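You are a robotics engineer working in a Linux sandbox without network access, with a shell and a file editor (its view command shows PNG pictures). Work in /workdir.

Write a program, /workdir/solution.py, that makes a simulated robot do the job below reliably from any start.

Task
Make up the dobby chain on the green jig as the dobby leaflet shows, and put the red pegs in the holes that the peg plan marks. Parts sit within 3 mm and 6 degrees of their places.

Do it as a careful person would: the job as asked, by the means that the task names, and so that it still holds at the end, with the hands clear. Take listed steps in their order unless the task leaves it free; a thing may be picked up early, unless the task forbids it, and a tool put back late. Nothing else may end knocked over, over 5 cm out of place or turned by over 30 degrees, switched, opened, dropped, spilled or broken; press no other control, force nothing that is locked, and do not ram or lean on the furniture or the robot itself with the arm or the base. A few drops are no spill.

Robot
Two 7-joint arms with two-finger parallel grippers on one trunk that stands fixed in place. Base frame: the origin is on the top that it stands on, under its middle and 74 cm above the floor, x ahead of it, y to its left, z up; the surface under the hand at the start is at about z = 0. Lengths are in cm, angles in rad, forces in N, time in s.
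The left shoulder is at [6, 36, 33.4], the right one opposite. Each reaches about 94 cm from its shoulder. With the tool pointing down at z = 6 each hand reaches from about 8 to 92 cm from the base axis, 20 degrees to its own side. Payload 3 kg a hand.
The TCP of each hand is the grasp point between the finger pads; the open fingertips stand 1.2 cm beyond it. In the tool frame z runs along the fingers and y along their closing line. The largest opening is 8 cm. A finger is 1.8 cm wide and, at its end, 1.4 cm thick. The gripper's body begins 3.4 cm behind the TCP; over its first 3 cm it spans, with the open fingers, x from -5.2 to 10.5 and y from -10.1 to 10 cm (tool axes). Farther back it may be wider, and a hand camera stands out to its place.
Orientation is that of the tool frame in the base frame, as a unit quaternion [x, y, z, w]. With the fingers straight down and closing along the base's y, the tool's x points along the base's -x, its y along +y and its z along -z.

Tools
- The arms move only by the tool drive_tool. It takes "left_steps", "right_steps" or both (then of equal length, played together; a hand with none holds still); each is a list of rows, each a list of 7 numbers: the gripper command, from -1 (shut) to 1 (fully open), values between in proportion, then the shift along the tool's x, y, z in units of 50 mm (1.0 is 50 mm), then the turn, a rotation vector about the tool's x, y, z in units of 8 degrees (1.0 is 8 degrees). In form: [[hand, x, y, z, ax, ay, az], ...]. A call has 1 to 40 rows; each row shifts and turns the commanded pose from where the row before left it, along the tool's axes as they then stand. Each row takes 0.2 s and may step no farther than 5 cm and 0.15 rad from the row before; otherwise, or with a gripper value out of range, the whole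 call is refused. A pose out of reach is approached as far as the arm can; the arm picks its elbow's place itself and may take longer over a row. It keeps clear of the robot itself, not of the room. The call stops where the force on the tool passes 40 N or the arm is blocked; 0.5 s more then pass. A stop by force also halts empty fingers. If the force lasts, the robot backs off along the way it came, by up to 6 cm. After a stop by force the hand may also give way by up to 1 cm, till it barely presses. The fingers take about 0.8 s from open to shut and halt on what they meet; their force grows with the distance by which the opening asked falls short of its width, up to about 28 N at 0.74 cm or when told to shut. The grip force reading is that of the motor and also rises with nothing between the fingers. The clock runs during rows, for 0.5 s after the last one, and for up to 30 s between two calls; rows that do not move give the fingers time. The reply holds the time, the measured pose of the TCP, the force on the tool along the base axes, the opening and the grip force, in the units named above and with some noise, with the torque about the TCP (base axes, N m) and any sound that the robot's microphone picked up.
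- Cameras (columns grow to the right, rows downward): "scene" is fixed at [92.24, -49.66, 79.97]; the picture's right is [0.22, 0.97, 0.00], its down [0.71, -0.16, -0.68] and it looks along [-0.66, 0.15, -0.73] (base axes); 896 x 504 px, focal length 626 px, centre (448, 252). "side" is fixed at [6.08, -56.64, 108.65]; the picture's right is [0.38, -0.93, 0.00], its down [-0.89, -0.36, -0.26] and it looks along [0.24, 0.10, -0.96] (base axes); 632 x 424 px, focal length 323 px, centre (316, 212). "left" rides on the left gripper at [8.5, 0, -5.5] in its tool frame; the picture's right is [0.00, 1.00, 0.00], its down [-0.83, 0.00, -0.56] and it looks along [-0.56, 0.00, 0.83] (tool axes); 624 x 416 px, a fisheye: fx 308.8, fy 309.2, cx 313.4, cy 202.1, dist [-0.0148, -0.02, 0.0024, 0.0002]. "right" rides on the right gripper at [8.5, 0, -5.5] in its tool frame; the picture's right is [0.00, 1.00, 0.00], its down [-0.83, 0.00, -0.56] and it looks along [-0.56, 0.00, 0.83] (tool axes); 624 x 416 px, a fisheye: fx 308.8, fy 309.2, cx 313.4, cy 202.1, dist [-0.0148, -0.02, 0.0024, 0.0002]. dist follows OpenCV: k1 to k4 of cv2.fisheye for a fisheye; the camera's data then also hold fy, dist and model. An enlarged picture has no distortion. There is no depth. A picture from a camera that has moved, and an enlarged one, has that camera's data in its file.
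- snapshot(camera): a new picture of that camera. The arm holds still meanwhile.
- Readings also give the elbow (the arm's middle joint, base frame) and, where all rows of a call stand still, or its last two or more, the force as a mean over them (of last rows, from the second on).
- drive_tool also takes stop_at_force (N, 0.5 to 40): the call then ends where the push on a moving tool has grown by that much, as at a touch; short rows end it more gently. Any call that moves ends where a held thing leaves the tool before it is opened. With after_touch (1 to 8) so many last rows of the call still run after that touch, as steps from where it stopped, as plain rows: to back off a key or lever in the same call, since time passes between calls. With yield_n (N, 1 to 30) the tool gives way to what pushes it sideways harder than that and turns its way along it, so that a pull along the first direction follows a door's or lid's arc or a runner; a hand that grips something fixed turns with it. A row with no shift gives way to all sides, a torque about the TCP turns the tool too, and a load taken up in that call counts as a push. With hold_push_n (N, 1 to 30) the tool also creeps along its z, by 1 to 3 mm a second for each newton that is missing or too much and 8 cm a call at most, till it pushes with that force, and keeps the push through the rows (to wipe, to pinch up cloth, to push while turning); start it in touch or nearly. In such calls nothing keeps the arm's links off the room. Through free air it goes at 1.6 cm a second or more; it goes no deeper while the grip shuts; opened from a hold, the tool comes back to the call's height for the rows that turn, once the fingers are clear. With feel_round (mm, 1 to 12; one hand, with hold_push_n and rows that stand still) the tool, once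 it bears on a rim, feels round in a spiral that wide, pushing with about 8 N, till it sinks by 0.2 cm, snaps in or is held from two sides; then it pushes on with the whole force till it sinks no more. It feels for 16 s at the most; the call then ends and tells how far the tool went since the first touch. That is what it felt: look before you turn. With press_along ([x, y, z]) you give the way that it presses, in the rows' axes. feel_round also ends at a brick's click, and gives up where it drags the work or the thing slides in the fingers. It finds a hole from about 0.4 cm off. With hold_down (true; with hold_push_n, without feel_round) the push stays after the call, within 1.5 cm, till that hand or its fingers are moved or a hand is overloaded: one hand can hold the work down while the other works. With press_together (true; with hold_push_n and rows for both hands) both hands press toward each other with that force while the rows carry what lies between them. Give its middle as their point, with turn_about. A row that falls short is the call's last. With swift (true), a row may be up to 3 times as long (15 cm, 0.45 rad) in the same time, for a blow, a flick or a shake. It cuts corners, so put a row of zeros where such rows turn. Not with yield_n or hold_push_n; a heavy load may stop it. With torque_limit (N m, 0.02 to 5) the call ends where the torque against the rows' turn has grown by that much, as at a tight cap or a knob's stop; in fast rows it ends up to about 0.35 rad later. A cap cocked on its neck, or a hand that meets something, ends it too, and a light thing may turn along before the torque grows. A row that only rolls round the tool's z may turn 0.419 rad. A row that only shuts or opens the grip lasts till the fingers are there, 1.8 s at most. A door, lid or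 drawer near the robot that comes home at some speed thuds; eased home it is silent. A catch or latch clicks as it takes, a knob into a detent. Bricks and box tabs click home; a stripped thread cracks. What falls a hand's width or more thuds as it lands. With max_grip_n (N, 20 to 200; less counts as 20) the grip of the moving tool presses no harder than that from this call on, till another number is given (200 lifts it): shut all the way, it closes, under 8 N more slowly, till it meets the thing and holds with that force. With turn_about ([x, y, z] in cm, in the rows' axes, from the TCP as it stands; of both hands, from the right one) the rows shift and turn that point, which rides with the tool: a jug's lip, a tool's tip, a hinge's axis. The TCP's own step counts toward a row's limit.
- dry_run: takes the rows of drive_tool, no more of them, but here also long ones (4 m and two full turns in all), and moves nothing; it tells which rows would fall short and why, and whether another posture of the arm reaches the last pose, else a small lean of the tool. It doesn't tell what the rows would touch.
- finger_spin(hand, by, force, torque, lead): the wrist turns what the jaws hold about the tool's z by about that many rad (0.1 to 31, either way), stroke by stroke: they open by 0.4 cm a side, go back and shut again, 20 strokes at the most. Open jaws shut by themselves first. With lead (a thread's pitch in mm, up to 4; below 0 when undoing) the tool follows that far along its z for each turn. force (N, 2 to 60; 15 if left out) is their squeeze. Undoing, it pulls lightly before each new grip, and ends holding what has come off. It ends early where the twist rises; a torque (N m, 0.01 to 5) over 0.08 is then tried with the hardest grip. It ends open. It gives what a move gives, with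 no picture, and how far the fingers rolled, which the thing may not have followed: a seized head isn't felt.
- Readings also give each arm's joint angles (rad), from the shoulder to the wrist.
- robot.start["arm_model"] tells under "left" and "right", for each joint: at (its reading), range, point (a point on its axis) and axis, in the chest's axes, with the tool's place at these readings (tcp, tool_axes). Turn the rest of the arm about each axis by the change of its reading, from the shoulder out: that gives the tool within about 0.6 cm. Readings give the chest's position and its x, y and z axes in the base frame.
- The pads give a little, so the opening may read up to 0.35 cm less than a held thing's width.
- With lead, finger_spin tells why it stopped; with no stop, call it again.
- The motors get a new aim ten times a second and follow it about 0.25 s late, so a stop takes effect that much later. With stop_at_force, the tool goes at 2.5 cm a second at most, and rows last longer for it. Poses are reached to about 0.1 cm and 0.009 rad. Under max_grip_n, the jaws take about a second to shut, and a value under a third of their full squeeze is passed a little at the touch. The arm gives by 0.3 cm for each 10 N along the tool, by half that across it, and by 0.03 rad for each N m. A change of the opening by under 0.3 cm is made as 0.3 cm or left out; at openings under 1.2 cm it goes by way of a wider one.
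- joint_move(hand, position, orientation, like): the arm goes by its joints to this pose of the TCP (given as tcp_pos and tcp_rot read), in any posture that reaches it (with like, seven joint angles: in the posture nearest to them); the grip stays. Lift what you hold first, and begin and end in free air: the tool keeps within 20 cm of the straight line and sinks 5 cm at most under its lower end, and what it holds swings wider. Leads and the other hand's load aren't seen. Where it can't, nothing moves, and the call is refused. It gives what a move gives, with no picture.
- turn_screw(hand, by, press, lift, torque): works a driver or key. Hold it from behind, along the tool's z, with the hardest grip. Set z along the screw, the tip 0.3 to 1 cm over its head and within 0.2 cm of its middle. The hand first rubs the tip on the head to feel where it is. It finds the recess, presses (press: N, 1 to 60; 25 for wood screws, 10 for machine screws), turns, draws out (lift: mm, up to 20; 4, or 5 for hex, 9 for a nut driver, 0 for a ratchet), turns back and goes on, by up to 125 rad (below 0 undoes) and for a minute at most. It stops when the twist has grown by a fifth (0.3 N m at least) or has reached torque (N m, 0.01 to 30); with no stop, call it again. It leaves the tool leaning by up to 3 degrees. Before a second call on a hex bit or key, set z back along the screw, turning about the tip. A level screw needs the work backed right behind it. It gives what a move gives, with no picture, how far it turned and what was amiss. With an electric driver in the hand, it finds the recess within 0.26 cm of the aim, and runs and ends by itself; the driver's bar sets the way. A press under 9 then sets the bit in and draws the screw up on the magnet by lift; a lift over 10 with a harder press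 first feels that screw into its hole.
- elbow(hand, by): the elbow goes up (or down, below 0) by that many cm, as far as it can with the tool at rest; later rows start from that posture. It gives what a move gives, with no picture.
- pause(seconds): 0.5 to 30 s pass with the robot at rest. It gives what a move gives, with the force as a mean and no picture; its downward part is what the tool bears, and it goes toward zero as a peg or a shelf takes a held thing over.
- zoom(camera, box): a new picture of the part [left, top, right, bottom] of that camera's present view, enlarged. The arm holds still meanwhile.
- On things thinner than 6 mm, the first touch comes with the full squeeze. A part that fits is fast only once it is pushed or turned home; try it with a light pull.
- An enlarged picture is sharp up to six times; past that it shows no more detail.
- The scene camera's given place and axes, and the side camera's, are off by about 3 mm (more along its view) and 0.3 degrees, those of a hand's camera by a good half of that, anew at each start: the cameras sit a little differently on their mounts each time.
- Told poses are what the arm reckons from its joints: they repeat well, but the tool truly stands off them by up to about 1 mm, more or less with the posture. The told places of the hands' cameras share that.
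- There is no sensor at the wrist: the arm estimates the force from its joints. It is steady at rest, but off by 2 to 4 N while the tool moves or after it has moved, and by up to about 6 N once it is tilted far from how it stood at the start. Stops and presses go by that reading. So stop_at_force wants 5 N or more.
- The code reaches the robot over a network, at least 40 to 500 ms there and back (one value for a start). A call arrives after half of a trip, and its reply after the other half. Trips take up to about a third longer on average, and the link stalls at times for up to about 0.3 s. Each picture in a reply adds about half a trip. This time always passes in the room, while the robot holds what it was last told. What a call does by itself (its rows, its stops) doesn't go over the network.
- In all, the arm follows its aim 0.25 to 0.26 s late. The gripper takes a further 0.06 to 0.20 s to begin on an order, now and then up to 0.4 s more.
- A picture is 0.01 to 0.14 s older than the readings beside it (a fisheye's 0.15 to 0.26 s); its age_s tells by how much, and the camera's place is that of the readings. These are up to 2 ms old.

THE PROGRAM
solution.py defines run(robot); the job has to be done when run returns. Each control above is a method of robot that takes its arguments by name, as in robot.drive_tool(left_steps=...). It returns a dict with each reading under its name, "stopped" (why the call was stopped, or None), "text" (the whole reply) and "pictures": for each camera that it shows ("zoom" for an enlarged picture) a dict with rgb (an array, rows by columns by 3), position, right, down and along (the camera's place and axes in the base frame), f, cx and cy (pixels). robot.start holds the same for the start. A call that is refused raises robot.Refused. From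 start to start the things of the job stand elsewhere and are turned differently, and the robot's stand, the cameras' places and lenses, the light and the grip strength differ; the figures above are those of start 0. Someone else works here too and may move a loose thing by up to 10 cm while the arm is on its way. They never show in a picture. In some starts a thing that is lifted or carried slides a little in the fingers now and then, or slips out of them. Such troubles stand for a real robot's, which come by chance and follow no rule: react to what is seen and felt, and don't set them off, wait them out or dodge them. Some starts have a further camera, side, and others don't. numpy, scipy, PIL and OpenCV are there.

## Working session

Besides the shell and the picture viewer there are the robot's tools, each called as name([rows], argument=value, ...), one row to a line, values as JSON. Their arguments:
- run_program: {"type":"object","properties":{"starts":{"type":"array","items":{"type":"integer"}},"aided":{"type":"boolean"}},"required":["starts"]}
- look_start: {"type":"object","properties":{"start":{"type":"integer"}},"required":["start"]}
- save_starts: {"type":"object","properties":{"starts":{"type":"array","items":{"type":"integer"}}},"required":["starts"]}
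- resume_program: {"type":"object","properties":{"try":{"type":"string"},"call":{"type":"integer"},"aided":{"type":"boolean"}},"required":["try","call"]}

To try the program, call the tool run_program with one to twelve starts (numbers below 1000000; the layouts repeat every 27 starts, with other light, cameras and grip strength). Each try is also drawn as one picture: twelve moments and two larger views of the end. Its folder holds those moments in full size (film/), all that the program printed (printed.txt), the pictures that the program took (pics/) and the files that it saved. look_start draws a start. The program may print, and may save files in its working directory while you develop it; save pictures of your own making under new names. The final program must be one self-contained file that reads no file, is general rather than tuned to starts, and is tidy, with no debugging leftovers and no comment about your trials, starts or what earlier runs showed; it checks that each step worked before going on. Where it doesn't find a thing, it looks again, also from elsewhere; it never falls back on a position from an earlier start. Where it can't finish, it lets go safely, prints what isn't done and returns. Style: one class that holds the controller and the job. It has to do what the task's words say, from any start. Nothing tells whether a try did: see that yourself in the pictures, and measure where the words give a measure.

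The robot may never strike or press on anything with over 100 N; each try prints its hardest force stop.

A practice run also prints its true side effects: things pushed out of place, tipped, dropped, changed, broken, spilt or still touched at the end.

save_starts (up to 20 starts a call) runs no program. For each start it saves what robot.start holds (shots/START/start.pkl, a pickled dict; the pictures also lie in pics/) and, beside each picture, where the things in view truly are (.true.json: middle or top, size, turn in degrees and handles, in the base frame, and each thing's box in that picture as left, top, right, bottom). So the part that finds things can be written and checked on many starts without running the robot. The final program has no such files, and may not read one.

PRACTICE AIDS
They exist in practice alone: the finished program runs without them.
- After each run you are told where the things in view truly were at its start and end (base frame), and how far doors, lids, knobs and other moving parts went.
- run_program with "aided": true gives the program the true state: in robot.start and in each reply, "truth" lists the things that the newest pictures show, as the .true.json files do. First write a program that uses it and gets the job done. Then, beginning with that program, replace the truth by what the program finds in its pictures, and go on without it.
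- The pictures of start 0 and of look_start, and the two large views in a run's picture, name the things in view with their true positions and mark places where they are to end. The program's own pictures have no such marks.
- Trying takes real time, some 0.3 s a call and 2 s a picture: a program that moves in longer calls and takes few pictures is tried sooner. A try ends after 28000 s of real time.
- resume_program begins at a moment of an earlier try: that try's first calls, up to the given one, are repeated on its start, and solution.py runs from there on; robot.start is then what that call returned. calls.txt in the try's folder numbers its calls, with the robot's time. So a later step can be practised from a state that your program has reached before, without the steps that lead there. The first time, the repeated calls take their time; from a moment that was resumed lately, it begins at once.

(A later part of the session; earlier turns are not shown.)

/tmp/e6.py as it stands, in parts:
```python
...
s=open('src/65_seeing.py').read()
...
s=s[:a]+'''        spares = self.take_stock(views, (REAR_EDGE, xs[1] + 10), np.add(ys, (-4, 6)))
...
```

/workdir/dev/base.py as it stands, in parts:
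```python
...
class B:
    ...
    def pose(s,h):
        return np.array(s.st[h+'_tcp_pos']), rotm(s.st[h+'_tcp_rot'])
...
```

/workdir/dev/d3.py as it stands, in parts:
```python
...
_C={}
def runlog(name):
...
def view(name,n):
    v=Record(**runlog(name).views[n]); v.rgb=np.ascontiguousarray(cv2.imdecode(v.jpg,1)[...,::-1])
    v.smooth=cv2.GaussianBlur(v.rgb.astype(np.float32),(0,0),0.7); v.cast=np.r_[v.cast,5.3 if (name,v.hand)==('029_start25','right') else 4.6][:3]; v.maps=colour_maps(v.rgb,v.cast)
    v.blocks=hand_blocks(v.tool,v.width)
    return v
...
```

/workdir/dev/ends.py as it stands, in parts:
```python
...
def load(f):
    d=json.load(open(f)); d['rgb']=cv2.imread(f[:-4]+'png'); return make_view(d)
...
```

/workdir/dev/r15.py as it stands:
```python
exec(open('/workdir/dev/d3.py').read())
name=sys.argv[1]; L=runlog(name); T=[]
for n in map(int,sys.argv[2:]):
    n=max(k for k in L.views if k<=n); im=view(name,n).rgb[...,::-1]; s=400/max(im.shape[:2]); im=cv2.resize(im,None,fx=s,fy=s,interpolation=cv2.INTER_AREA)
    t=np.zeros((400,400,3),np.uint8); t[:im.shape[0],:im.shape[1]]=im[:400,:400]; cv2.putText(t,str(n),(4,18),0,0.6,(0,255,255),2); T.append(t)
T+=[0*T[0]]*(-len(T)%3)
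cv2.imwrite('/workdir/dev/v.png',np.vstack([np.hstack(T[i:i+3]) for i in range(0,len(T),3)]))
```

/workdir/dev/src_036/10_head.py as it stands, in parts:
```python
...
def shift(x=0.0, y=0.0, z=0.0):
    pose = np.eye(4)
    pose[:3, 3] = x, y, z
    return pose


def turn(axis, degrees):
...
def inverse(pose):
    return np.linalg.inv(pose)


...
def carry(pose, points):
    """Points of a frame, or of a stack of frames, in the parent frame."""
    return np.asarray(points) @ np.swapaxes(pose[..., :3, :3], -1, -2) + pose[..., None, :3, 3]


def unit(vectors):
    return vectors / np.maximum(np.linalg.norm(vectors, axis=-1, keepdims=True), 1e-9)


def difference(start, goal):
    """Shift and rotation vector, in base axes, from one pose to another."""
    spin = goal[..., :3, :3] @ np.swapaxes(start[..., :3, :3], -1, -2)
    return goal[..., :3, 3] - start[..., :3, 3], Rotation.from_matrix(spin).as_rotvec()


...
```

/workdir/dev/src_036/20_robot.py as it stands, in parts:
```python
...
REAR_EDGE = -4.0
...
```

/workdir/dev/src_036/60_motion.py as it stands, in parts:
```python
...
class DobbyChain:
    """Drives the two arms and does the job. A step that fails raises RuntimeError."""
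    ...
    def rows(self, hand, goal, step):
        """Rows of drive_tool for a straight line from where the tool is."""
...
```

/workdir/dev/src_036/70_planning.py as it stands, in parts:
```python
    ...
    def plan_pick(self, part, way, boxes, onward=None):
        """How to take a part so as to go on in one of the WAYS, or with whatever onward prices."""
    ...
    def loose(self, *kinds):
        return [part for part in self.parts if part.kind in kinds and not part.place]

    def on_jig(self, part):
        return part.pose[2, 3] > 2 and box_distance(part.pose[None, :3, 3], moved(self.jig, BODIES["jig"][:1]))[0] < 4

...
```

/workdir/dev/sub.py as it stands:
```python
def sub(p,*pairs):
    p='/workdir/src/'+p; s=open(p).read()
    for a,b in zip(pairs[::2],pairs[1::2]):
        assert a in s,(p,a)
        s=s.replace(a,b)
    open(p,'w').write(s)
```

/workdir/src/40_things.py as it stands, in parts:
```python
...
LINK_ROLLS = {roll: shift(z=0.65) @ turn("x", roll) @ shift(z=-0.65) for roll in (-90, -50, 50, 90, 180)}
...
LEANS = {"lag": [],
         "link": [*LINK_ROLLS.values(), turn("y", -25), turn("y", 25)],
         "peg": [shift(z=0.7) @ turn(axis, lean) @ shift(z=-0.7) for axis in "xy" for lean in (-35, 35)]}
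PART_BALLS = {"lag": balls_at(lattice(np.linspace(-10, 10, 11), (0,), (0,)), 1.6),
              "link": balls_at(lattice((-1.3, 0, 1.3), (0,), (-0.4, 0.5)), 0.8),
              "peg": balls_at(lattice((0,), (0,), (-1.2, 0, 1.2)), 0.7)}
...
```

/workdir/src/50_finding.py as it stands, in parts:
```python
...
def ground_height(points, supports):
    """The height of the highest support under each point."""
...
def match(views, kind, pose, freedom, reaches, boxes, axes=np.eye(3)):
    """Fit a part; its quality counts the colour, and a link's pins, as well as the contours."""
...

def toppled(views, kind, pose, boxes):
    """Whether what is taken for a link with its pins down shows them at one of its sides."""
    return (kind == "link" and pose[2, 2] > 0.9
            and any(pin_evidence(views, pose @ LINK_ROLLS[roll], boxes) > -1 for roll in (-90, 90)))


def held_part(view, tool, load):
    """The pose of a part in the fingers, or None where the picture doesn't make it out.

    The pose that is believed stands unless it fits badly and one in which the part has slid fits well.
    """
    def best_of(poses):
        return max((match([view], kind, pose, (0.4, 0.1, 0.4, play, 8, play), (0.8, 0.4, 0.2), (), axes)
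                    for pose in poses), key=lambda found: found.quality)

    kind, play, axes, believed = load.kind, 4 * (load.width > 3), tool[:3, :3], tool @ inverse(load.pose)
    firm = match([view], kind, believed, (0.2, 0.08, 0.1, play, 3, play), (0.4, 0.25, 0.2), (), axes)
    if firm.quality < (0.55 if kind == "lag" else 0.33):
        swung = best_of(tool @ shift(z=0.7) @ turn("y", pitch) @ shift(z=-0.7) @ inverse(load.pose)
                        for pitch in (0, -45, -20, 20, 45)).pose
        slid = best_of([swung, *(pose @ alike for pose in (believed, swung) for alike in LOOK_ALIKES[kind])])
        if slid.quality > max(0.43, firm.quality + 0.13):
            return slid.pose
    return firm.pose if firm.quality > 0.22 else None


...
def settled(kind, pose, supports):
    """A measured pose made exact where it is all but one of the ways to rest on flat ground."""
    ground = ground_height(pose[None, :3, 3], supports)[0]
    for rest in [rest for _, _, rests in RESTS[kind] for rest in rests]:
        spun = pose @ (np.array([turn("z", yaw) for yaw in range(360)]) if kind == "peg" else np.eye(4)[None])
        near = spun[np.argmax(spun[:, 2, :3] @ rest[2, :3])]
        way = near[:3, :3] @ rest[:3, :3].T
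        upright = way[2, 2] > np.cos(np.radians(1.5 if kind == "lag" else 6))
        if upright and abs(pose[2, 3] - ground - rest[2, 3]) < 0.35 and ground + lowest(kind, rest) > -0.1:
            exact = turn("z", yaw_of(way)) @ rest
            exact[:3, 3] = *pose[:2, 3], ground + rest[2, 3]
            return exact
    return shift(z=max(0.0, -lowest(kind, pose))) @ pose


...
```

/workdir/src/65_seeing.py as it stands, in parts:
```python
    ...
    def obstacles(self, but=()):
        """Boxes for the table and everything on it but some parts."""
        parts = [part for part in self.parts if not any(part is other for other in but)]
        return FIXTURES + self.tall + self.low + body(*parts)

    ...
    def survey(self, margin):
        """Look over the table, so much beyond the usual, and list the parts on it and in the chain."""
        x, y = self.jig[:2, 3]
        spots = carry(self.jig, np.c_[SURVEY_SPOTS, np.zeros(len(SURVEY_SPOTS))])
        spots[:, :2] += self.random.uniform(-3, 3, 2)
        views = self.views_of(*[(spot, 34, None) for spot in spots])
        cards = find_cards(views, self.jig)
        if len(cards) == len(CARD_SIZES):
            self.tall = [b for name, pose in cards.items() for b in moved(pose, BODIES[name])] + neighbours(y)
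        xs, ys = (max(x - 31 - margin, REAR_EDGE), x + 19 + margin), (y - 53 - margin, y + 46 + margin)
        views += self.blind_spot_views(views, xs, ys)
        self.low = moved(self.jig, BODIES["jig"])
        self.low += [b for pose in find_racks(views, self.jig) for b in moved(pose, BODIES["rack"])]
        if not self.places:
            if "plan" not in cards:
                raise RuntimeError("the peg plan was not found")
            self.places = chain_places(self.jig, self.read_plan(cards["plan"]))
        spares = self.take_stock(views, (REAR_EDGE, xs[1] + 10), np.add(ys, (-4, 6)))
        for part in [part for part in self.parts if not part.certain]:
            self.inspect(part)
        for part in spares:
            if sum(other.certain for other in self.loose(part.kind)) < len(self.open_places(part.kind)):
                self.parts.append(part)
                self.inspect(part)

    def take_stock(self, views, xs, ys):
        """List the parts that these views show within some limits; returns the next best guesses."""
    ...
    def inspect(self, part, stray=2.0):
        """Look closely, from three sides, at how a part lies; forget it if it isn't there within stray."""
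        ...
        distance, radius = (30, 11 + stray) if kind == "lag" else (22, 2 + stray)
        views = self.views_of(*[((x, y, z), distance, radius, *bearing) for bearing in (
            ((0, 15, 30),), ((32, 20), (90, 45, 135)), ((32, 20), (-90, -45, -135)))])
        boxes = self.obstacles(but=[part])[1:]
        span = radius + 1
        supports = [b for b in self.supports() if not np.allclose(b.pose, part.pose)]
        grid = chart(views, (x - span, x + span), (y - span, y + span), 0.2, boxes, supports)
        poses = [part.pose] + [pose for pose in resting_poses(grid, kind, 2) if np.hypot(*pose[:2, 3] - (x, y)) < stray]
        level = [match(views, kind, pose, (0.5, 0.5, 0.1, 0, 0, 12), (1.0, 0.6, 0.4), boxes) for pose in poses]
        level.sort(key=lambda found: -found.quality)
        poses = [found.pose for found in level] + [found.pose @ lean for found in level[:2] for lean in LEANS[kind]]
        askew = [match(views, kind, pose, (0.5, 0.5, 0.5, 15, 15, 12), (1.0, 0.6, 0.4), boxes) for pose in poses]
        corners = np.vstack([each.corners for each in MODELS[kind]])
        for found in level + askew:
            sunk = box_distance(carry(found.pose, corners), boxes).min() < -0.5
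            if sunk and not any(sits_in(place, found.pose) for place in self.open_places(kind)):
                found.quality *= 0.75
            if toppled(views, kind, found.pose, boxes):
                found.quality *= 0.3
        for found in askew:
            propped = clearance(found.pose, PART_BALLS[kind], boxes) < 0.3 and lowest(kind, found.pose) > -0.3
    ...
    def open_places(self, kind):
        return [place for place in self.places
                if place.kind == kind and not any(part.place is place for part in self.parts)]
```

View /workdir/dev/v.png

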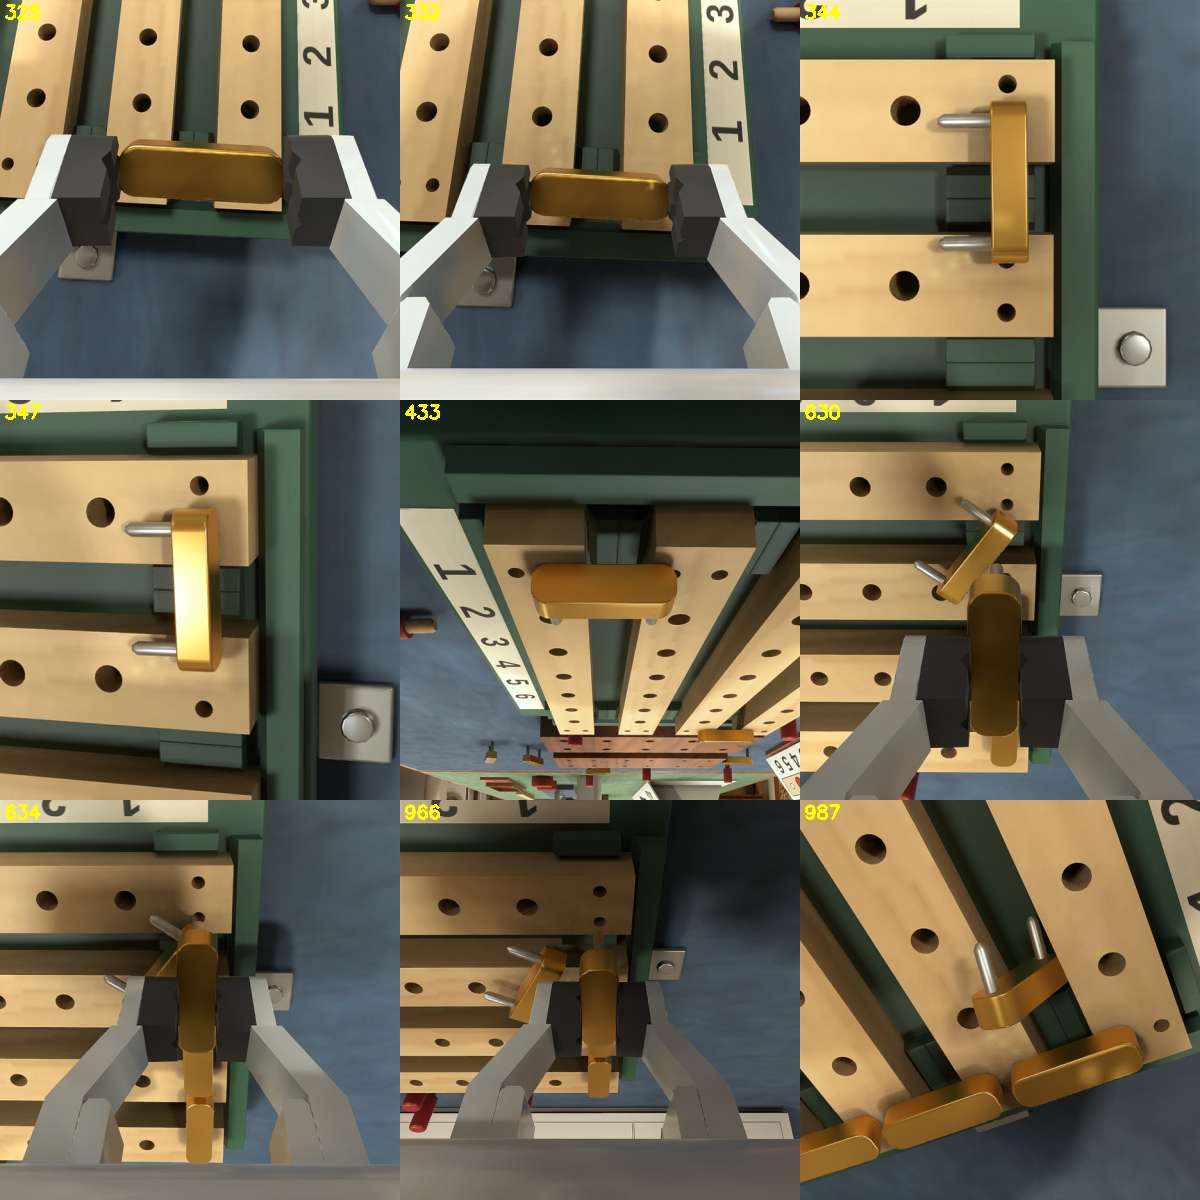

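```bash
cd /workdir && cat src/70_planning.py; dev/lg.sh 043_start135 616 637 170 | grep -E "insert|sight done|drive"; grep -E "^\[(6[5-9][0-9]|[7-9][0-9][0-9]|1[0-9][0-9][0-9])\] (inspect done|pick [lr]|!!)" runs/043_start135/dbg.txt | sed -E 's/ +/ /g' | cut -c1-150 | head -40
```

```text
    # ------------------------------------------------------------ choosing how to move a part

    def stance(self, hand, kind, option, boxes):
        """A tool option with the way in to it and a posture to start from, or None."""
        tool, bulk = option.tool, laden(kind, option.grasp)
        if not len(postures_for(hand, tool)):
            return None
        over = shift(z=3.8) @ tool
        rise = max(HOVER_HEIGHT - (carry(over, bulk[:, :3])[:, 2] - bulk[:, 3]).min(), 2.5)
        drawn = between(tool, shift(*option.draw) @ tool, 4 if option.draw.any() else 1)
        balls = hand_balls(option.opening)
        slants = [np.zeros(2), unit((self.jig - tool)[:2, 3]), 1.3 * unit(from_column(tool[:3, 3]))]
        for slant in slants + ([-unit(tool[:2, 2])] if tool[2, 2] > -0.97 else []):
            hover = shift(*rise * slant, rise) @ over
            path = np.concatenate([between(hover, over, 3), between(over, tool, 3)[1:2], drawn[1:]])
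            if clearance(path, balls, boxes).min() < 0:
                continue
            starts = self.free_postures(hand, hover, bulk)
            starts = postures = np.vstack([starts[:3], starts[3::len(starts) // 6 + 1]])
            for pose in (*path[1:3], *drawn):
                postures = follow(hand, postures, pose)
                reached = np.isfinite(postures[:, 0])
                if reached.any():
                    reached[reached] = self.room(hand, postures[reached], PALM_BALLS, close=True,
                                                 opening=min(option.opening + 1, 8)) > 0
                starts, postures = starts[reached], postures[reached]
            if len(starts):
                strain = np.maximum(awkwardness(starts), awkwardness(postures))
                return Record(**vars(option), hand=hand, over=over, posture=starts[strain.argmin()],
                              strain=0.5 * strain.min())
        return None

    def cheapest(self, hands, kind, options, boxes, onward=None):
        """The best stance among the options; onward prices what follows it, None meaning no way."""
        def guess(hand, option):
            shunned = sum(failed == hand and np.abs(tool - option.tool)[:3, :3].max() < 0.3
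                          and np.abs(tool - option.tool).max() < 1.5 for failed, tool in self.setbacks)
            shunned += sum(grasp is option.grasp for grasp in self.let_downs)
            return (option.cost + option.grasp.penalty + reach_cost(hand, option.tool)
                    + 0.3 * (hand != self.active) + 3 * shunned)

        found, barred = [], set()
        ranked = sorted(((guess(*pair), *pair) for pair in product(hands, options)), key=lambda entry: entry[0])
        for price, hand, option in ranked[:500]:
            if len(found) >= 5 or any(price > best.price - 1.0 for best in found):
                break
            stance = (hand, id(option.grasp)) not in barred and self.stance(hand, kind, option, boxes)
            if stance:
                rest = onward(hand, option.grasp) if onward else Record(price=0.0)
                if rest is None:
                    barred.add((hand, id(option.grasp)))
                else:
                    stance.price = price + stance.strain + rest.price
                    found.append(stance)
        return min(found, key=lambda best: best.price, default=None)

    def way_on(self, hand, kind, grasp, way):
        """The plan for going on in one of the WAYS with a part held like this, or None."""
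        key = hand, id(grasp), way
            planner = {"seat": self.plan_seat, "pass": self.plan_pass, "rest": self.plan_rest}[way]
            self.known[key] = planner(hand, kind, grasp)

    def plan_seat(self, hand, kind, grasp):
        places = self.open_places(kind)
        boxes = self.obstacles(but=self.loose(kind))
        options = placings(kind, grasp, np.reshape([place.pose for place in places], (-1, 4, 4)), boxes)
        for option in options:
            option.place = places[option.number]
        return self.cheapest([hand], kind, options, boxes)

    def rest_options(self, kind, grasp, rests):
        poses, costs = clear_poses(kind, rests, self.jig, self.obstacles()[1:])
        options = placings(kind, grasp, poses, self.obstacles())
        for option in options:
            option.cost += costs[option.number]
        return options

    def plan_rest(self, hand, kind, grasp):
        return self.cheapest([hand], kind, self.rest_options(kind, grasp, TABLE_RESTS[kind]), self.obstacles())

    def choose_rest(self, hand):
        """How to lay the held part on the table so that it is most easily brought from there to its place.

        Where the grasp allows none of its ways to rest, it goes down as it hangs from the upright hand.
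        """
        load, boxes, self.known = self.load[hand], self.obstacles(), {}
        kind, hanging = load.kind, DOWN @ inverse(load.pose)
        for rests in (TABLE_RESTS[kind], [shift(z=max(-lowest(kind, hanging), FINGER_TIP + 0.2)) @ hanging]):
            options, stances = self.rest_options(kind, load, rests), []
            while len(stances) < 10 and (stance := self.cheapest([hand], kind, options, boxes)):
                lying = Record(kind=kind, pose=stance.tool @ inverse(load.pose))
                if self.plan_pick(lying, "seat", boxes):
                    return stance
                passing = self.plan_pick(lying, "pass", boxes)
                stance.price += (passing.price if passing else 30) + self.random.uniform(0, 3)
                stances.append(stance)
                options = [option for option in options if option.number != stance.number]
            if stances:
                return min(stances, key=lambda stance: stance.price)
        raise RuntimeError(f"no spot was found to lay a {kind} on")

    def plan_rake(self, hand, grasp, part, strokes):
        boxes = self.obstacles(but=[part] + self.loose("lag"))
        options = placings("lag", grasp, np.array([stroke.pose for stroke in strokes]), boxes)
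        for option in options:
            option.draw, option.cost = strokes[option.number].draw, option.cost + strokes[option.number].cost
        return self.cheapest([hand], "lag", options, boxes)

    def plan_pass(self, giver, kind, held):
        for grasp in GRASPS[kind]:
            tools = second_grasps(kind, held, grasp) if grasp.pose[2, 2] < -0.5 else ()
            rest = len(tools) and self.way_on(OTHER[giver], kind, grasp, "seat")
            for taken in tools if rest else ():
                meeting = self.meeting(giver, kind, held, taken)
                if meeting:
                    meeting.grasp = Record(pose=taken, width=grasp.width)
                    meeting.price = grasp.penalty + rest.price
                    return meeting
        return None

    def meeting(self, giver, kind, held, taken):
        """Postures of both arms from which a part can pass from one to the other, or None."""
        taker, bulk = OTHER[giver], laden(kind, held)
        spots = [(36, np.clip(self.jig[1, 3] + side, -14, 20), z) for side, z in ((24, 24), (-24, 24), (24, 34))]
        for pose in meeting_poses(giver, held.pose, taken, spots):
            giving, taking = pose @ held.pose, pose @ taken
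            for offer in self.free_postures(giver, giving, bulk)[:1]:
                arm = whole_arm(giver, offer, bulk)
                for wait in self.free_postures(taker, taking @ shift(z=-STAND_OFF), COARSE_HAND, arm)[:1]:
                    take, leave = follow(taker, wait, taking), follow(giver, offer, giving @ shift(z=-STAND_OFF))
                    strain = awkwardness(np.vstack([offer, wait, take, leave]))
                    if np.all(strain < 4) and min(
                            self.room(taker, take, COARSE_HAND, arm[:len(ARM_BALLS)], close=True),
                            self.room(giver, offer, COARSE_HAND, whole_arm(taker, take)[:len(ARM_BALLS)], close=True),
                            self.room(giver, leave, COARSE_HAND, whole_arm(taker, take), close=True)) > 0:
                        return Record(offer=offer, wait=wait)
        return None

    def plan_pick(self, part, way, boxes, onward=None):
        """How to take a part so as to go on in one of the WAYS, or with whatever onward prices."""
        grasps = [grasp for grasp in GRASPS[part.kind] if way != "seat" or grasp.pose[2, 2] < -0.5]
        best = None
        for most in (np.zeros(5), WRIGGLES[way]):
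            if best is None or best.gap < 0.4:
                options = [option for grasp in grasps for option in takings(part.kind, grasp, part.pose, boxes, most)]
                best = self.cheapest(HANDS, part.kind, options, boxes,
                                     onward or (lambda hand, grasp: self.way_on(hand, part.kind, grasp, way)))
        return best

    def chain_to_come(self, kinds):
        return body(*[place for kind in kinds for place in self.open_places(kind)])

    def loose(self, *kinds):
        return [part for part in self.parts if part.kind in kinds and not part.place]

    def on_jig(self, part):
        return part.pose[2, 3] > 2 and box_distance(part.pose[None, :3, 3], moved(self.jig, BODIES["jig"][:1]))[0] < 4

    def leeway_of(self, part):
        foot = np.r_[part.pose[:2, 3], lowest(part.kind, part.pose) + 0.4]
        return leeway(foot[None], self.obstacles(but=self.loose(*KINDS)))[0]

    def stranded(self, part):
        """Whether a loose part is in the way of the growing chain, or is or would be put out of reach."""
        earlier, middle = KINDS[:KINDS.index(part.kind)], part.pose[None, :3, 3]
        if box_distance(middle, moved(self.jig, BODIES["jig"][:1]))[0] > 11 and self.leeway_of(part) > 3:
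            return False
        if self.on_jig(part) and self.chain_to_come(earlier):
            return True
        self.known = {}
        soon = self.obstacles(but=[part] + self.loose(*earlier)) + self.chain_to_come(earlier)
        late = self.obstacles(but=self.loose(*KINDS)) + self.chain_to_come([*earlier, part.kind])
        return not (self.plan_pick(part, "seat", soon) or self.plan_pick(part, "rest", late))

    def lightest_stack(self, part, within):
        """The seated lag so near to a part that is the least work to take out, after all that sits in it."""
        stacks = [[other for kind in ("peg", "link") for other in self.parts if other.kind == kind and other.place
                   and any(slot is lag.place.pose for slot, _ in other.place.holes)] + [lag]
                  for lag in self.parts if lag.kind == "lag" and lag.place
                  and box_distance(part.pose[None, :3, 3], body(lag))[0] < within]
        return min(stacks, key=len, default=[])

    def failures(self, part):
        return sum(np.linalg.norm((tool - part.pose)[:2, 3]) < 2.5 for _, tool in self.setbacks)

    def next_pick(self, kind):
        """The loose part to take next and how, or None.

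        What lies on the jig or has to be reached over it goes first, then parts that need a slanted or
        endwise grasp while there is still room round their places; hemmed-in parts and hand-overs wait.
        """
        def turn_of(plan):
            part, stance = plan
            urgent = clearance(stance.tool, PALM_BALLS, self.chain_to_come([kind])) < 0.5
            return (stance.cost - 0.7 * stance.grasp.penalty + 0.3 * (stance.hand != self.active)
                    - 10 * self.on_jig(part) - 6 * urgent + 3 * self.failures(part) + 8 * (not part.certain))

        self.known = {}
        for way in WAYS:
            plans = [(part, self.plan_pick(part, way, self.obstacles(but=[part]))) for part in self.loose(kind)]
            plans = [plan for plan in plans if plan[1]]
            if plans:
                return min(plans, key=turn_of)
        return None

[616] insert done 0.4s True
[620] drive right 1 [ 19.88 -67.09 11.6 ] w 2.02 F [ 0. -0.3 1.1] t 1130.8 
[621] drive right 2 [ 19.87 -66.96 6.64] w 2.02 F [-1.2 -1.9 1.9] t 1132.0 
[622] drive right 10 {'stop_at_force': 8} [ 19.97 -66.97 2.97] w 2.02 F [-0.5 -1.5 1.2] t 1134.9 
[623] drive right 1 [ 19.97 -66.98 2.98] w 1.1 F [-0.4 -1.9 1.3] t 1136.3 
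[624] drive right 3 [ 19.9 -66.89 6.6 ] w 1.1 F [-0.2 -0.7 0.7] t 1137.7 
[625] drive right 4 [ 19.82 -67.13 11.62] w 1.1 F [-0.4 -0.6 2. ] t 1139.3 
[627] insert [ 28.95 -23.63 3.4 ] right w1.15 pitch14 gap1.00 tool [ 28.96 -23.65 5.19] z[-0.23 -0.01 -0.97] yaw179.8
[630] sight done 0.2s target-place [0.02 0.33 0.09] held-target [-0.05 -0.39 6.31]
[631] drive right 2 [ 29.05 -23.27 9.18] w 1.1 F [-0.9 -0.9 1.2] t 1146.9 
[632] drive right 4 {'stop_at_force': 10} [ 29. -23.29 7.13] w 1.1 F [-0.4 -1.7 1.7] t 1148.5 
[634] sight done 0.3s target-place [0.06 0.32 0.09] held-target [-0.08 0.02 1.85]
[635] drive right 2 {'stop_at_force': 8} [ 29.09 -23.32 6.82] w 1.1 F [-0.1 -2.3 1.3] t 1151.7 
[636] drive right 10 {'stop_at_force': 8} [ 29.12 -23.36 6.51] w 1.1 F [-0.6 -1.8 1.6] t 1153.2 TOUCH r3
[637] drive right 4 {'feel_round': 4} [ 29.15 -23.17 6.39] w 1.07 F [-0.2 -2.2 4.8] t 1161.6 stopped in row 4 (right hand): the force on the tool passed its limit at 40 N
[667] inspect done 2.8s [33.49 0.65 1.1 ] z[0. 0. 1.] yaw-90.1 sure | err [-0.11 -0.05 0. ] tyaw 0.0 ttilt 0
[718] inspect done 4.0s [ 29.4 -26.01 4.33] z[ 0.45 0.89 -0.02] yaw153.3 sure | err [-0.1 -0.01 0.13] tyaw -16.0 ttilt 90
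[718] pick left w1.15 pitch0 gap1.00 tool [33.49 0.65 2.68] z[ 0. 0. -1.] yaw89.9
[745] !! insert the left hand was stopped on its way
[764] inspect done 3.6s [33.37 -1.18 1.1 ] z[0. 0. 1.] yaw-90.3 sure | err [-0.03 0.02 0. ] tyaw 0.0 ttilt 0
[822] inspect done 1.7s [ 35.52 -33.04 2.7 ] z[0. 0. 1.] yaw89.9 sure | err [-0.18 -0.04 -0. ] tyaw -90.0 ttilt 0
[831] inspect done 0.8s [ 31.17 -33.06 2.7 ] z[0. 0. 1.] yaw89.9 sure | err [-0.13 -0.06 -0. ] tyaw -90.0 ttilt 0
[840] inspect done 4.0s [ 29.77 -26.02 4.38] z[0.47 0.88 0. ] yaw151.9 sure | err [-0.13 -0.02 0.18] tyaw -26.0 ttilt 90
[840] pick left w1.15 pitch0 gap1.00 tool [33.37 -1.18 2.68] z[ 0. 0. -1.] yaw89.7
[867] !! insert the left hand was stopped on its way
[886] inspect done 4.1s [33.33 0.73 1.1 ] z[0. 0. 1.] yaw-0.7 sure | err [0.03 0.03 0. ] tyaw 89.0 ttilt 0
[944] inspect done 4.9s [ 30. -26.54 4.19] z[0.47 0.88 0. ] yaw151.9 sure | err [-0.1 -0.04 -0.01] tyaw 37.0 ttilt 90
[944] pick left w1.15 pitch0 gap1.00 tool [33.33 0.73 2.68] z[ 0. 0. -1.] yaw179.3
[981] pick left w4.0 pitch90 gap0.12 tool [ 29.99 -26.55 4.97] z[-0.03 -0.05 -1. ] yaw-114.5
[987] !! pick a link is no longer where it was seen
[1045] inspect done 3.0s [ 28.93 -24.85 2.9 ] z[0. 0. 1.] yaw82.1 UNSURE GONE | err [-0.07 -1.55 -0.5 ] tyaw 90.0 ttilt 0
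[1050] inspect done 3.1s [ 5.81 -43.54 0.59] z[ 0.55 -0.84 0. ] yaw33.1 UNSURE GONE 
[1062] inspect done 3.3s [ 29.5 -26.72 1.6 ] z[0. 0. 1.] yaw139.1 UNSURE GONE 
[1134] inspect done 1.8s [ 26.74 -33.06 2.7 ] z[0. 0. 1.] yaw90.0 sure | err [-0.16 -0.06 -0. ] tyaw -90.0 ttilt 0
[1134] inspect done 1.3s [ 68.58 -90.48 1.1 ] z[0. 0. 1.] yaw178.9 UNSURE GONE 
[1140] inspect done 3.6s [ 6.64 -44.3 1.1 ] z[0. 0. 1.] yaw41.5 UNSURE GONE 
[1214] inspect done 4.4s [ 6.06 -44.7 1.1 ] z[0. 0. 1.] yaw42.8 UNSURE GONE 
[1287] inspect done 2.8s [ 5.95 -43.55 0.59] z[ 0.52 -0.85 0. ] yaw31.3 UNSURE GONE 
[1290] inspect done 3.0s [ 5.93 -43.74 1.1 ] z[0. 0. 1.] yaw160.5 UNSURE GONE 
[1300] inspect done 4.1s [ 29.6 -26.43 3.62] z[-0.72 0.28 0.64] yaw137.9 UNSURE | err [0.3 0.57 0.02] tyaw 0.0 ttilt 73
[1300] pick right w1.15 pitch30 gap0.91 tool [ 28.85 -26.45 5.71] z[ 0.38 -0.02 -0.93] yaw146.4
[1309] !! pick the right hand closed on 0.8 cm instead of a link
[1363] inspect done 2.9s [ 6.56 -44.23 1.1 ] z[0. 0. 1.] yaw45.4 UNSURE GONE 
[1431] inspect done 4.0s [ 6.06 -44.77 1.1 ] z[0. 0. 1.] yaw43.8 UNSURE GONE 
[1478] !! no route right 1.5 [ 1.85 -0.68 0.38 2.89 0.22 1.51 -0.1 ] [-0.39 0.45 -0.37 1.86 -0.59 0.53 -1.8 ] [-1.48 -0.4 -0.01 2.4 -0.01 1.1 -1.49]
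[1478] !! no route right 1.0 [ 1.85 -0.68 0.38 2.89 0.22 1.51 -0.1 ] [-0.39 0.45 -0.37 1.86 -0.59 0.53 -1.8 ] [-1.48 -0.4 -0.01 2.4 -0.01 1.1 -1.49]
[1478] !! no route right 2.5 [ 1.85 -0.68 0.38 2.89 0.22 1.51 -0.1 ] [-0.39 0.45 -0.37 1.86 -0.59 0.53 -1.8 ] [-1.48 -0.4 -0.01 2.4 -0.01 1.1 -1.49]
[1510] inspect done 1.7s [ 26.72 -33.06 2.7 ] z[0. 0. 1.] yaw89.9 sure | err [-0.18 -0.06 -0. ] tyaw -90.0 ttilt 0
[1517] inspect done 3.7s [ 6.11 -44.81 1.1 ] z[0. 0. 1.] yaw42.1 UNSURE GONE 
[1585] inspect done 3.3s [ 6.9 -44.2 1.1] z[0. 0. 1.] yaw34.8 UNSURE GONE 
```

```bash
cd /workdir && cat > dev/r16.py <<'E'
exec(open('/workdir/dev/d3.py').read())
np.set_printoptions(precision=1,suppress=True,linewidth=200)
NM={'link':'brass link','peg':'dobby peg'}; rows=[]
for name in sorted(os.path.basename(d) for d in glob.glob('/workdir/runs/03[3456]_start*')+glob.glob('/workdir/runs/04[3-9]_start*')):
    if not os.path.exists(f'/workdir/runs/{name}/views.pkl'): continue
    L=runlog(name); first={}; 
    tops={f.views[0] for f in L.fits if f.name=='top'}
    for f in L.fits:
        if f.name not in NM or f.views[0]<0 or len(f.views)>1: continue
        v=L.views[f.views[0]]; fr=tuple(np.round(f.freedom[:3],2))
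        if fr==(0.4,0.4,0): first={}
        if fr==(0.2,0.08,0.1) and v['load'] is not None:
            p0=first.setdefault(v['hand'],inverse(v['tool'])@f.pose)
            if f.views[0] in tops and f.result[2,3]<6.6:
                tr=[t for t in v['truth'] if t['name']==NM[f.name] and np.linalg.norm(np.array(t['centre'])-f.result[:3,3])<0.8]
                if not tr: continue
                sw=np.degrees(difference(p0,inverse(v['tool'])@f.result)[1])[1]
                ang=np.degrees(np.arccos(unit(v['origin']-f.result[:3,3])@f.result[:3,2]))
                rows.append((f.name+('_ends' if v['load'].width>3 else ''),ang,sw,tr[0]['tilt'],name,f.n))
    _C.clear()
for k in('link','link_ends','peg'):
    for lo,hi in((0,15),(15,28),(28,45),(45,120)):
        R=np.array([r[1:4] for r in rows if r[0]==k and lo<=r[1]<hi])
        if len(R): print(k,(lo,hi),len(R),'swing rms %.1f'%np.sqrt((R[:,1]**2).mean()),'true tilt rms %.1f max %d'%(np.sqrt((R[:,2]**2).mean()),R[:,2].max()),[(int(r[1]),int(r[2])) for r in R if abs(r[1])>4.5 or r[2]>4])
E
python3 dev/r16.py
```

```text
link (0, 15) 8 swing rms 2.0 true tilt rms 1.7 max 2 []
link (15, 28) 9 swing rms 1.2 true tilt rms 1.6 max 4 []
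link (28, 45) 66 swing rms 2.1 true tilt rms 2.2 max 4 [(5, 4), (7, 3)]
link (45, 120) 106 swing rms 1.4 true tilt rms 3.4 max 32 [(-4, 1), (2, 32)]
link_ends (0, 15) 4 swing rms 6.0 true tilt rms 5.2 max 10 [(-6, 2), (-9, 10)]
link_ends (15, 28) 3 swing rms 0.7 true tilt rms 1.4 max 2 []
link_ends (28, 45) 2 swing rms 0.6 true tilt rms 2.5 max 3 []
link_ends (45, 120) 27 swing rms 1.2 true tilt rms 1.2 max 3 []
peg (0, 15) 9 swing rms 2.0 true tilt rms 1.9 max 4 []
peg (15, 28) 7 swing rms 0.3 true tilt rms 0.7 max 1 []
peg (28, 45) 41 swing rms 0.9 true tilt rms 0.9 max 2 []
peg (45, 120) 152 swing rms 1.7 true tilt rms 1.9 max 6 [(4, 2), (-5, 6)]
```

```bash
cd /workdir && python3 - <<'E'
exec(open('dev/sub.py').read())
sub('50_finding.py',
'''    The pose that is believed stands unless it fits badly and one in which the part has slid fits well.
''','''    The pose that is believed stands unless it fits badly and one in which the part has slid fits well.
    A link that is held by its ends hides its pins from above, so its roll isn't judged from there.
''',
'''    firm = match([view], kind, believed, (0.2, 0.08, 0.1, play, 3, play), (0.4, 0.25, 0.2), (), axes)
''','''    swing = 0 if play and unit(view.origin - believed[:3, 3]) @ believed[:3, 2] > 0.95 else 3
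    firm = match([view], kind, believed, (0.2, 0.08, 0.1, play, swing, play), (0.4, 0.25, 0.2), (), axes)
''',
'''    ground = ground_height(pose[None, :3, 3], supports)[0]
    for rest in''','''    ground = ground_height(carry(pose, PART_BALLS[kind][:, :3]), supports).max()
    for rest in''')
sub('40_things.py',
'''[*LINK_ROLLS.values(), turn("y", -25), turn("y", 25)],''','''[*LINK_ROLLS.values(), *(turn(axis, lean) for axis in "yz" for lean in (-25, 25))],''')
sub('70_planning.py',
'''        places = self.open_places(kind)
        boxes = self.obstacles(but=self.loose(kind))
''','''        places = self.open_places(kind)
        boxes = self.obstacles(but=[part for part in self.loose(kind) if not (self.load[hand] and self.on_jig(part))])
''',
'''        return not (self.plan_pick(part, "seat", soon) or self.plan_pick(part, "rest", late))
''','''        return not self.plan_pick(part, "seat", soon) and (self.on_jig(part) or not self.plan_pick(part, "rest", late))
''')
E
awk 'length>120' src/*.py
cat > dev/r17.py <<'E'
# r17.py RUN n... : repeat the inspections that ended at these calls with the present source
exec(open('/workdir/dev/d3.py').read())
import re,time
np.set_printoptions(precision=2,suppress=True,linewidth=200)
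name=sys.argv[1]; L=runlog(name); lines=open(f'/workdir/runs/{name}/dbg.txt').read().split('\n')
for n in map(int,sys.argv[2:]):
    i=max(k for k,l in enumerate(lines) if l.startswith(f'[{n}] inspect done'))
    j=max(k for k in range(i) if re.match(r'\[\d+\] inspect (link|peg|lag)',lines[k])); n0=int(lines[j][1:].split(']')[0]); kind=lines[j].split()[2]
    V=[view(name,k) for k in L.views if n0<k<=n]
    F=[f for f in L.fits if f.n==n and f.name==kind]
    nums=[float(x) for x in re.findall(r'-?\d+\.?\d*',lines[j].split(kind)[1])]
    if F: pose=F[0].pose
    else:
        z=unit(np.array(nums[3:6])); x=np.array([np.cos(np.radians(nums[6])),np.sin(np.radians(nums[6])),0]); x=unit(x-z*(x@z)); pose=shift(*nums[:3]); pose[:3,:3]=np.c_[x,np.cross(z,x),z]
    d=[s for s in L.states if s['n']>=n][0]; c=DobbyChain(Record(start=d['reading'])); vars(c).update(d)
    c.parts=[p for p in c.parts if p.place or np.linalg.norm((p.pose-pose)[:2,3])>3]
    part=Record(kind=kind,pose=pose,place=None,certain=False); c.parts.append(part); c.views_of=lambda *a:V
    _d=distinct; got=[]
    def distinct(k,m,*a): got[:]=sorted(m,key=lambda f:-f.quality)[:4]; return _d(k,m,*a)
    t=time.time(); c.inspect(part); distinct=_d
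    tr=min((t for v in V for t in v.truth if t['name'].endswith(kind) and t['centre'][2]!=3.4),key=lambda t:np.linalg.norm(np.array(t['centre'])-pose[:3,3]),default=None)
    print(n,len(V),'from',pose[:3,3],'->',part.pose[:3,3],'x',part.pose[:3,0],'z',part.pose[:3,2],part.certain,any(p is part for p in c.parts),'truth',tr and (tr['centre'],tr['tilt']),'%.1fs'%(time.time()-t))
    for f in got[:3]: print('      %.2f'%f.quality,f.pose[:3,3],f.pose[:3,0],f.pose[:3,2])
E
python3 dev/r17.py 043_start135 429 535 944 1045 1062 1300; python3 dev/r15.py 043_start135 1056 1059 1062 1294 1297 1300
```

```text
429 3 from [ 28.56 -23.58   3.82] -> [ 28.6  -24.02   4.42] x [1.   0.01 0.  ] z [-0.01  1.    0.01] True True truth ([28.7, -24.0, 4.2], 90) 6.0s
      0.48 [ 28.6  -24.02   4.42] [1.   0.01 0.  ] [-0.01  1.    0.01]
      0.47 [ 28.59 -24.02   4.42] [1.   0.01 0.  ] [-0.01  1.    0.01]
      0.47 [ 28.59 -24.02   4.42] [1.   0.01 0.  ] [-0.01  1.    0.01]
535 3 from [ 29.4  -24.72   2.9 ] -> [ 29.   -25.07   4.19] x [-0.8  0.6  0. ] z [0.6 0.8 0. ] True True truth ([29.1, -25.0, 4.2], 90) 6.3s
      0.45 [ 29.   -25.07   4.33] [-0.8   0.6   0.03] [ 0.6   0.8  -0.01]
      0.45 [ 29.   -25.08   4.35] [-0.8   0.6   0.04] [ 0.6   0.8  -0.02]
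      0.45 [ 29.   -25.08   4.35] [-0.8   0.6   0.04] [ 0.6   0.8  -0.02]
944 3 from [ 29.98 -26.64   4.55] -> [ 29.99 -26.54   4.19] x [-0.88  0.47  0.  ] z [0.47 0.88 0.  ] True True truth ([30.1, -26.5, 4.2], 90) 5.5s
      0.58 [ 29.99 -26.54   4.35] [-0.88  0.47  0.  ] [0.47 0.88 0.  ]
      0.57 [ 30.   -26.54   4.33] [-0.88  0.47  0.  ] [0.47 0.88 0.  ]
      0.49 [ 30.   -26.54   4.33] [-0.88  0.47 -0.01] [0.47 0.88 0.  ]
1045 3 from [ 28.93 -24.85   2.9 ] -> [ 28.93 -24.85   2.9 ] x [0.14 0.99 0.  ] z [0. 0. 1.] False False truth ([29.3, -27.0, 3.6], 73) 3.5s
      0.26 [ 29.82 -26.58   3.05] [-0.41  0.34 -0.85] [-0.84  0.22  0.49]
      0.26 [ 29.31 -26.18   2.92] [ 0.63 -0.58  0.52] [-0.57  0.11  0.82]
      0.24 [ 29.72 -26.62   1.93] [-0.64  0.72  0.28] [-0.14 -0.46  0.88]
1062 3 from [ 29.5  -26.72   1.6 ] -> [ 29.5  -26.72   1.6 ] x [-0.76  0.65  0.  ] z [0. 0. 1.] False False truth ([29.3, -27.0, 3.6], 73) 4.9s
      0.24 [ 29.19 -26.44   2.96] [-0.72  0.7   0.  ] [0. 0. 1.]
      0.23 [ 29.41 -27.27   2.37] [-0.71  0.69 -0.12] [0.51 0.62 0.6 ]
      0.22 [ 29.32 -25.94   2.36] [ 0.72 -0.7   0.  ] [-0.7  -0.72  0.  ]
1300 3 from [ 29.25 -24.59   2.9 ] -> [ 29.71 -26.5    3.54] x [-0.43  0.35 -0.83] z [-0.81  0.26  0.53] False True truth ([29.3, -27.0, 3.6], 73) 3.5s
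      0.31 [ 29.71 -26.5    3.54] [-0.43  0.35 -0.83] [-0.81  0.26  0.53]
      0.31 [ 29.76 -26.56   3.19] [-0.53  0.48 -0.7 ] [-0.72  0.18  0.67]
      0.31 [ 29.64 -26.45   3.56] [-0.46  0.41 -0.79] [-0.76  0.28  0.59]
```

View /workdir/dev/v.png

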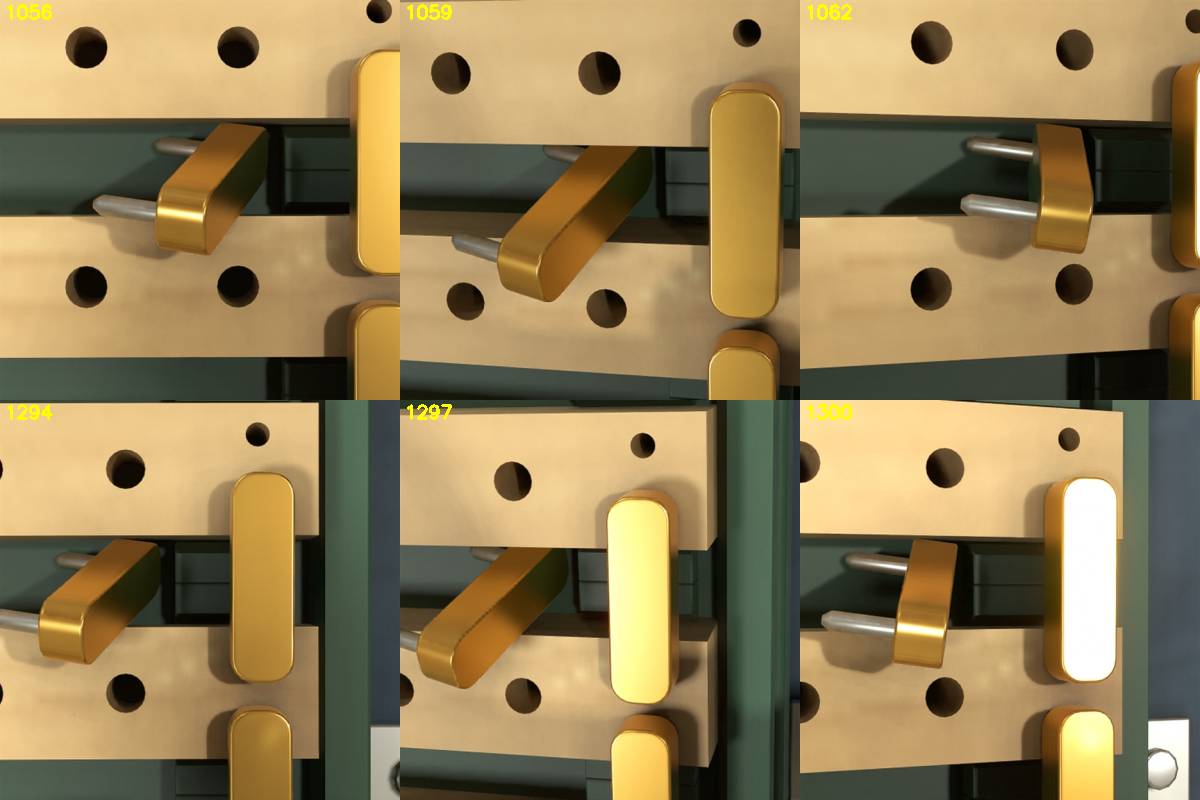

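```bash
cd /workdir && python3 - <<'E'
exec(open('dev/sub.py').read())
sub('65_seeing.py',
'''        level = [match(views, kind, pose, (0.5, 0.5, 0.1, 0, 0, 12), (1.0, 0.6, 0.4), boxes) for pose in poses]
        level.sort(key=lambda found: -found.quality)
        poses = [found.pose for found in level] + [found.pose @ lean for found in level[:2] for lean in LEANS[kind]]
        askew = [match(views, kind, pose, (0.5, 0.5, 0.5, 15, 15, 12), (1.0, 0.6, 0.4), boxes) for pose in poses]
''','''        level = ranked_matches(views, kind, poses, (0.5, 0.5, 0.1, 0, 0, 12), boxes)
        askew = leaning_matches(views, kind, level, boxes)
''',
'''        spares = self.take_stock(views, (REAR_EDGE, xs[1] + 10), np.add(ys, (-4, 6)))
''','''        doubted = [part for part in self.parts if not part.certain]
        spares = doubted + self.take_stock(views, (REAR_EDGE, xs[1] + 10), np.add(ys, (-4, 6)))
''')
sub('50_finding.py',
'''def toppled(views''','''def ranked_matches(views, kind, poses, freedom, boxes):
    matches = [match(views, kind, pose, freedom, (1.0, 0.6, 0.4), boxes) for pose in poses]
    return sorted(matches, key=lambda found: -found.quality)


def leaning_matches(views, kind, seeds, boxes):
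    """Matches with the tilt left free, begun from some others, and anew from the best while those are middling."""
    matches = []
    for _ in range(3):
        poses = [found.pose for found in seeds] + [found.pose @ lean for found in seeds[:2] for lean in LEANS[kind]]
        fresh = ranked_matches(views, kind, poses, (0.5, 0.5, 0.5, 15, 15, 12), boxes)
        matches, seeds = matches + fresh, fresh[:2]
        if not 0.18 < seeds[0].quality < 0.45:
            break
    return matches


def toppled(views''')
E
awk 'length>120' src/*.py; python3 dev/r17.py 043_start135 1045 1050 1062 1140 1287 1300
```

```text
1045 3 from [ 28.93 -24.85   2.9 ] -> [ 29.21 -27.02   3.72] x [-0.38  0.31 -0.87] z [0.13 0.95 0.28] True True truth ([29.3, -27.0, 3.6], 73) 8.0s
      0.47 [ 29.21 -27.02   3.72] [-0.38  0.31 -0.87] [0.13 0.95 0.28]
      0.47 [ 29.21 -27.02   3.71] [-0.38  0.32 -0.87] [0.13 0.95 0.29]
      0.46 [ 29.21 -27.02   3.72] [ 0.38 -0.31  0.87] [0.14 0.95 0.28]
1050 1 from [  5.81 -43.54   0.59] -> [  5.81 -43.54   0.59] x [0.84 0.55 0.  ] z [ 0.55 -0.84  0.  ] False False truth ([29.3, -27.0, 3.6], 73) 4.9s
      0.20 [  6.52 -44.59   1.1 ] [0.65 0.76 0.  ] [0. 0. 1.]
      0.19 [  7.5  -43.73   2.41] [ 0.51  0.78 -0.36] [-0.5  -0.08 -0.86]
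      0.19 [  6.44 -44.65   1.11] [ 0.63  0.78 -0.04] [ 0.13 -0.05  0.99]
1062 3 from [ 29.5  -26.72   1.6 ] -> [ 29.5  -26.72   1.6 ] x [-0.76  0.65  0.  ] z [0. 0. 1.] False False truth ([29.3, -27.0, 3.6], 73) 10.3s
      0.27 [ 29.74 -26.57   1.97] [-0.66  0.67  0.34] [-0.01 -0.47  0.88]
      0.27 [ 29.54 -27.36   3.03] [-0.67  0.62 -0.41] [0.37 0.75 0.55]
      0.27 [ 30.06 -26.81   2.31] [-0.71  0.67 -0.22] [-0.42 -0.15  0.9 ]
1140 2 from [  6.64 -44.3    1.1 ] -> [  6.64 -44.3    1.1 ] x [0.75 0.66 0.  ] z [0. 0. 1.] False False truth ([29.3, -27.0, 3.6], 73) 8.1s
      0.17 [  6.39 -43.58   0.99] [ 0.58  0.81 -0.06] [ 0.75 -0.56 -0.35]
      0.15 [  6.39 -43.59   0.98] [ 0.6   0.8  -0.08] [ 0.75 -0.59 -0.31]
      0.14 [  6.21 -43.87   0.99] [ 0.57  0.82 -0.09] [ 0.76 -0.57 -0.31]
1287 1 from [  5.95 -43.55   0.59] -> [  5.95 -43.55   0.59] x [0.85 0.52 0.  ] z [ 0.52 -0.85  0.  ] False False truth ([29.3, -27.0, 3.6], 73) 4.4s
      0.20 [  6.66 -44.92   1.58] [ 0.46  0.66 -0.59] [-0.1  0.7  0.7]
      0.19 [  7.17 -44.24   2.26] [ 0.44  0.68 -0.58] [-0.71 -0.14 -0.69]
      0.18 [  6.16 -44.81   1.11] [0.76 0.65 0.  ] [0. 0. 1.]
1300 3 from [ 29.25 -24.59   2.9 ] -> [ 29.71 -26.5    3.54] x [-0.43  0.35 -0.83] z [-0.81  0.26  0.53] False True truth ([29.3, -27.0, 3.6], 73) 11.3s
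      0.31 [ 29.71 -26.5    3.54] [-0.43  0.35 -0.83] [-0.81  0.26  0.53]
      0.31 [ 29.76 -26.56   3.19] [-0.53  0.48 -0.7 ] [-0.72  0.18  0.67]
      0.31 [ 29.64 -26.45   3.56] [-0.46  0.41 -0.79] [-0.76  0.28  0.59]
```

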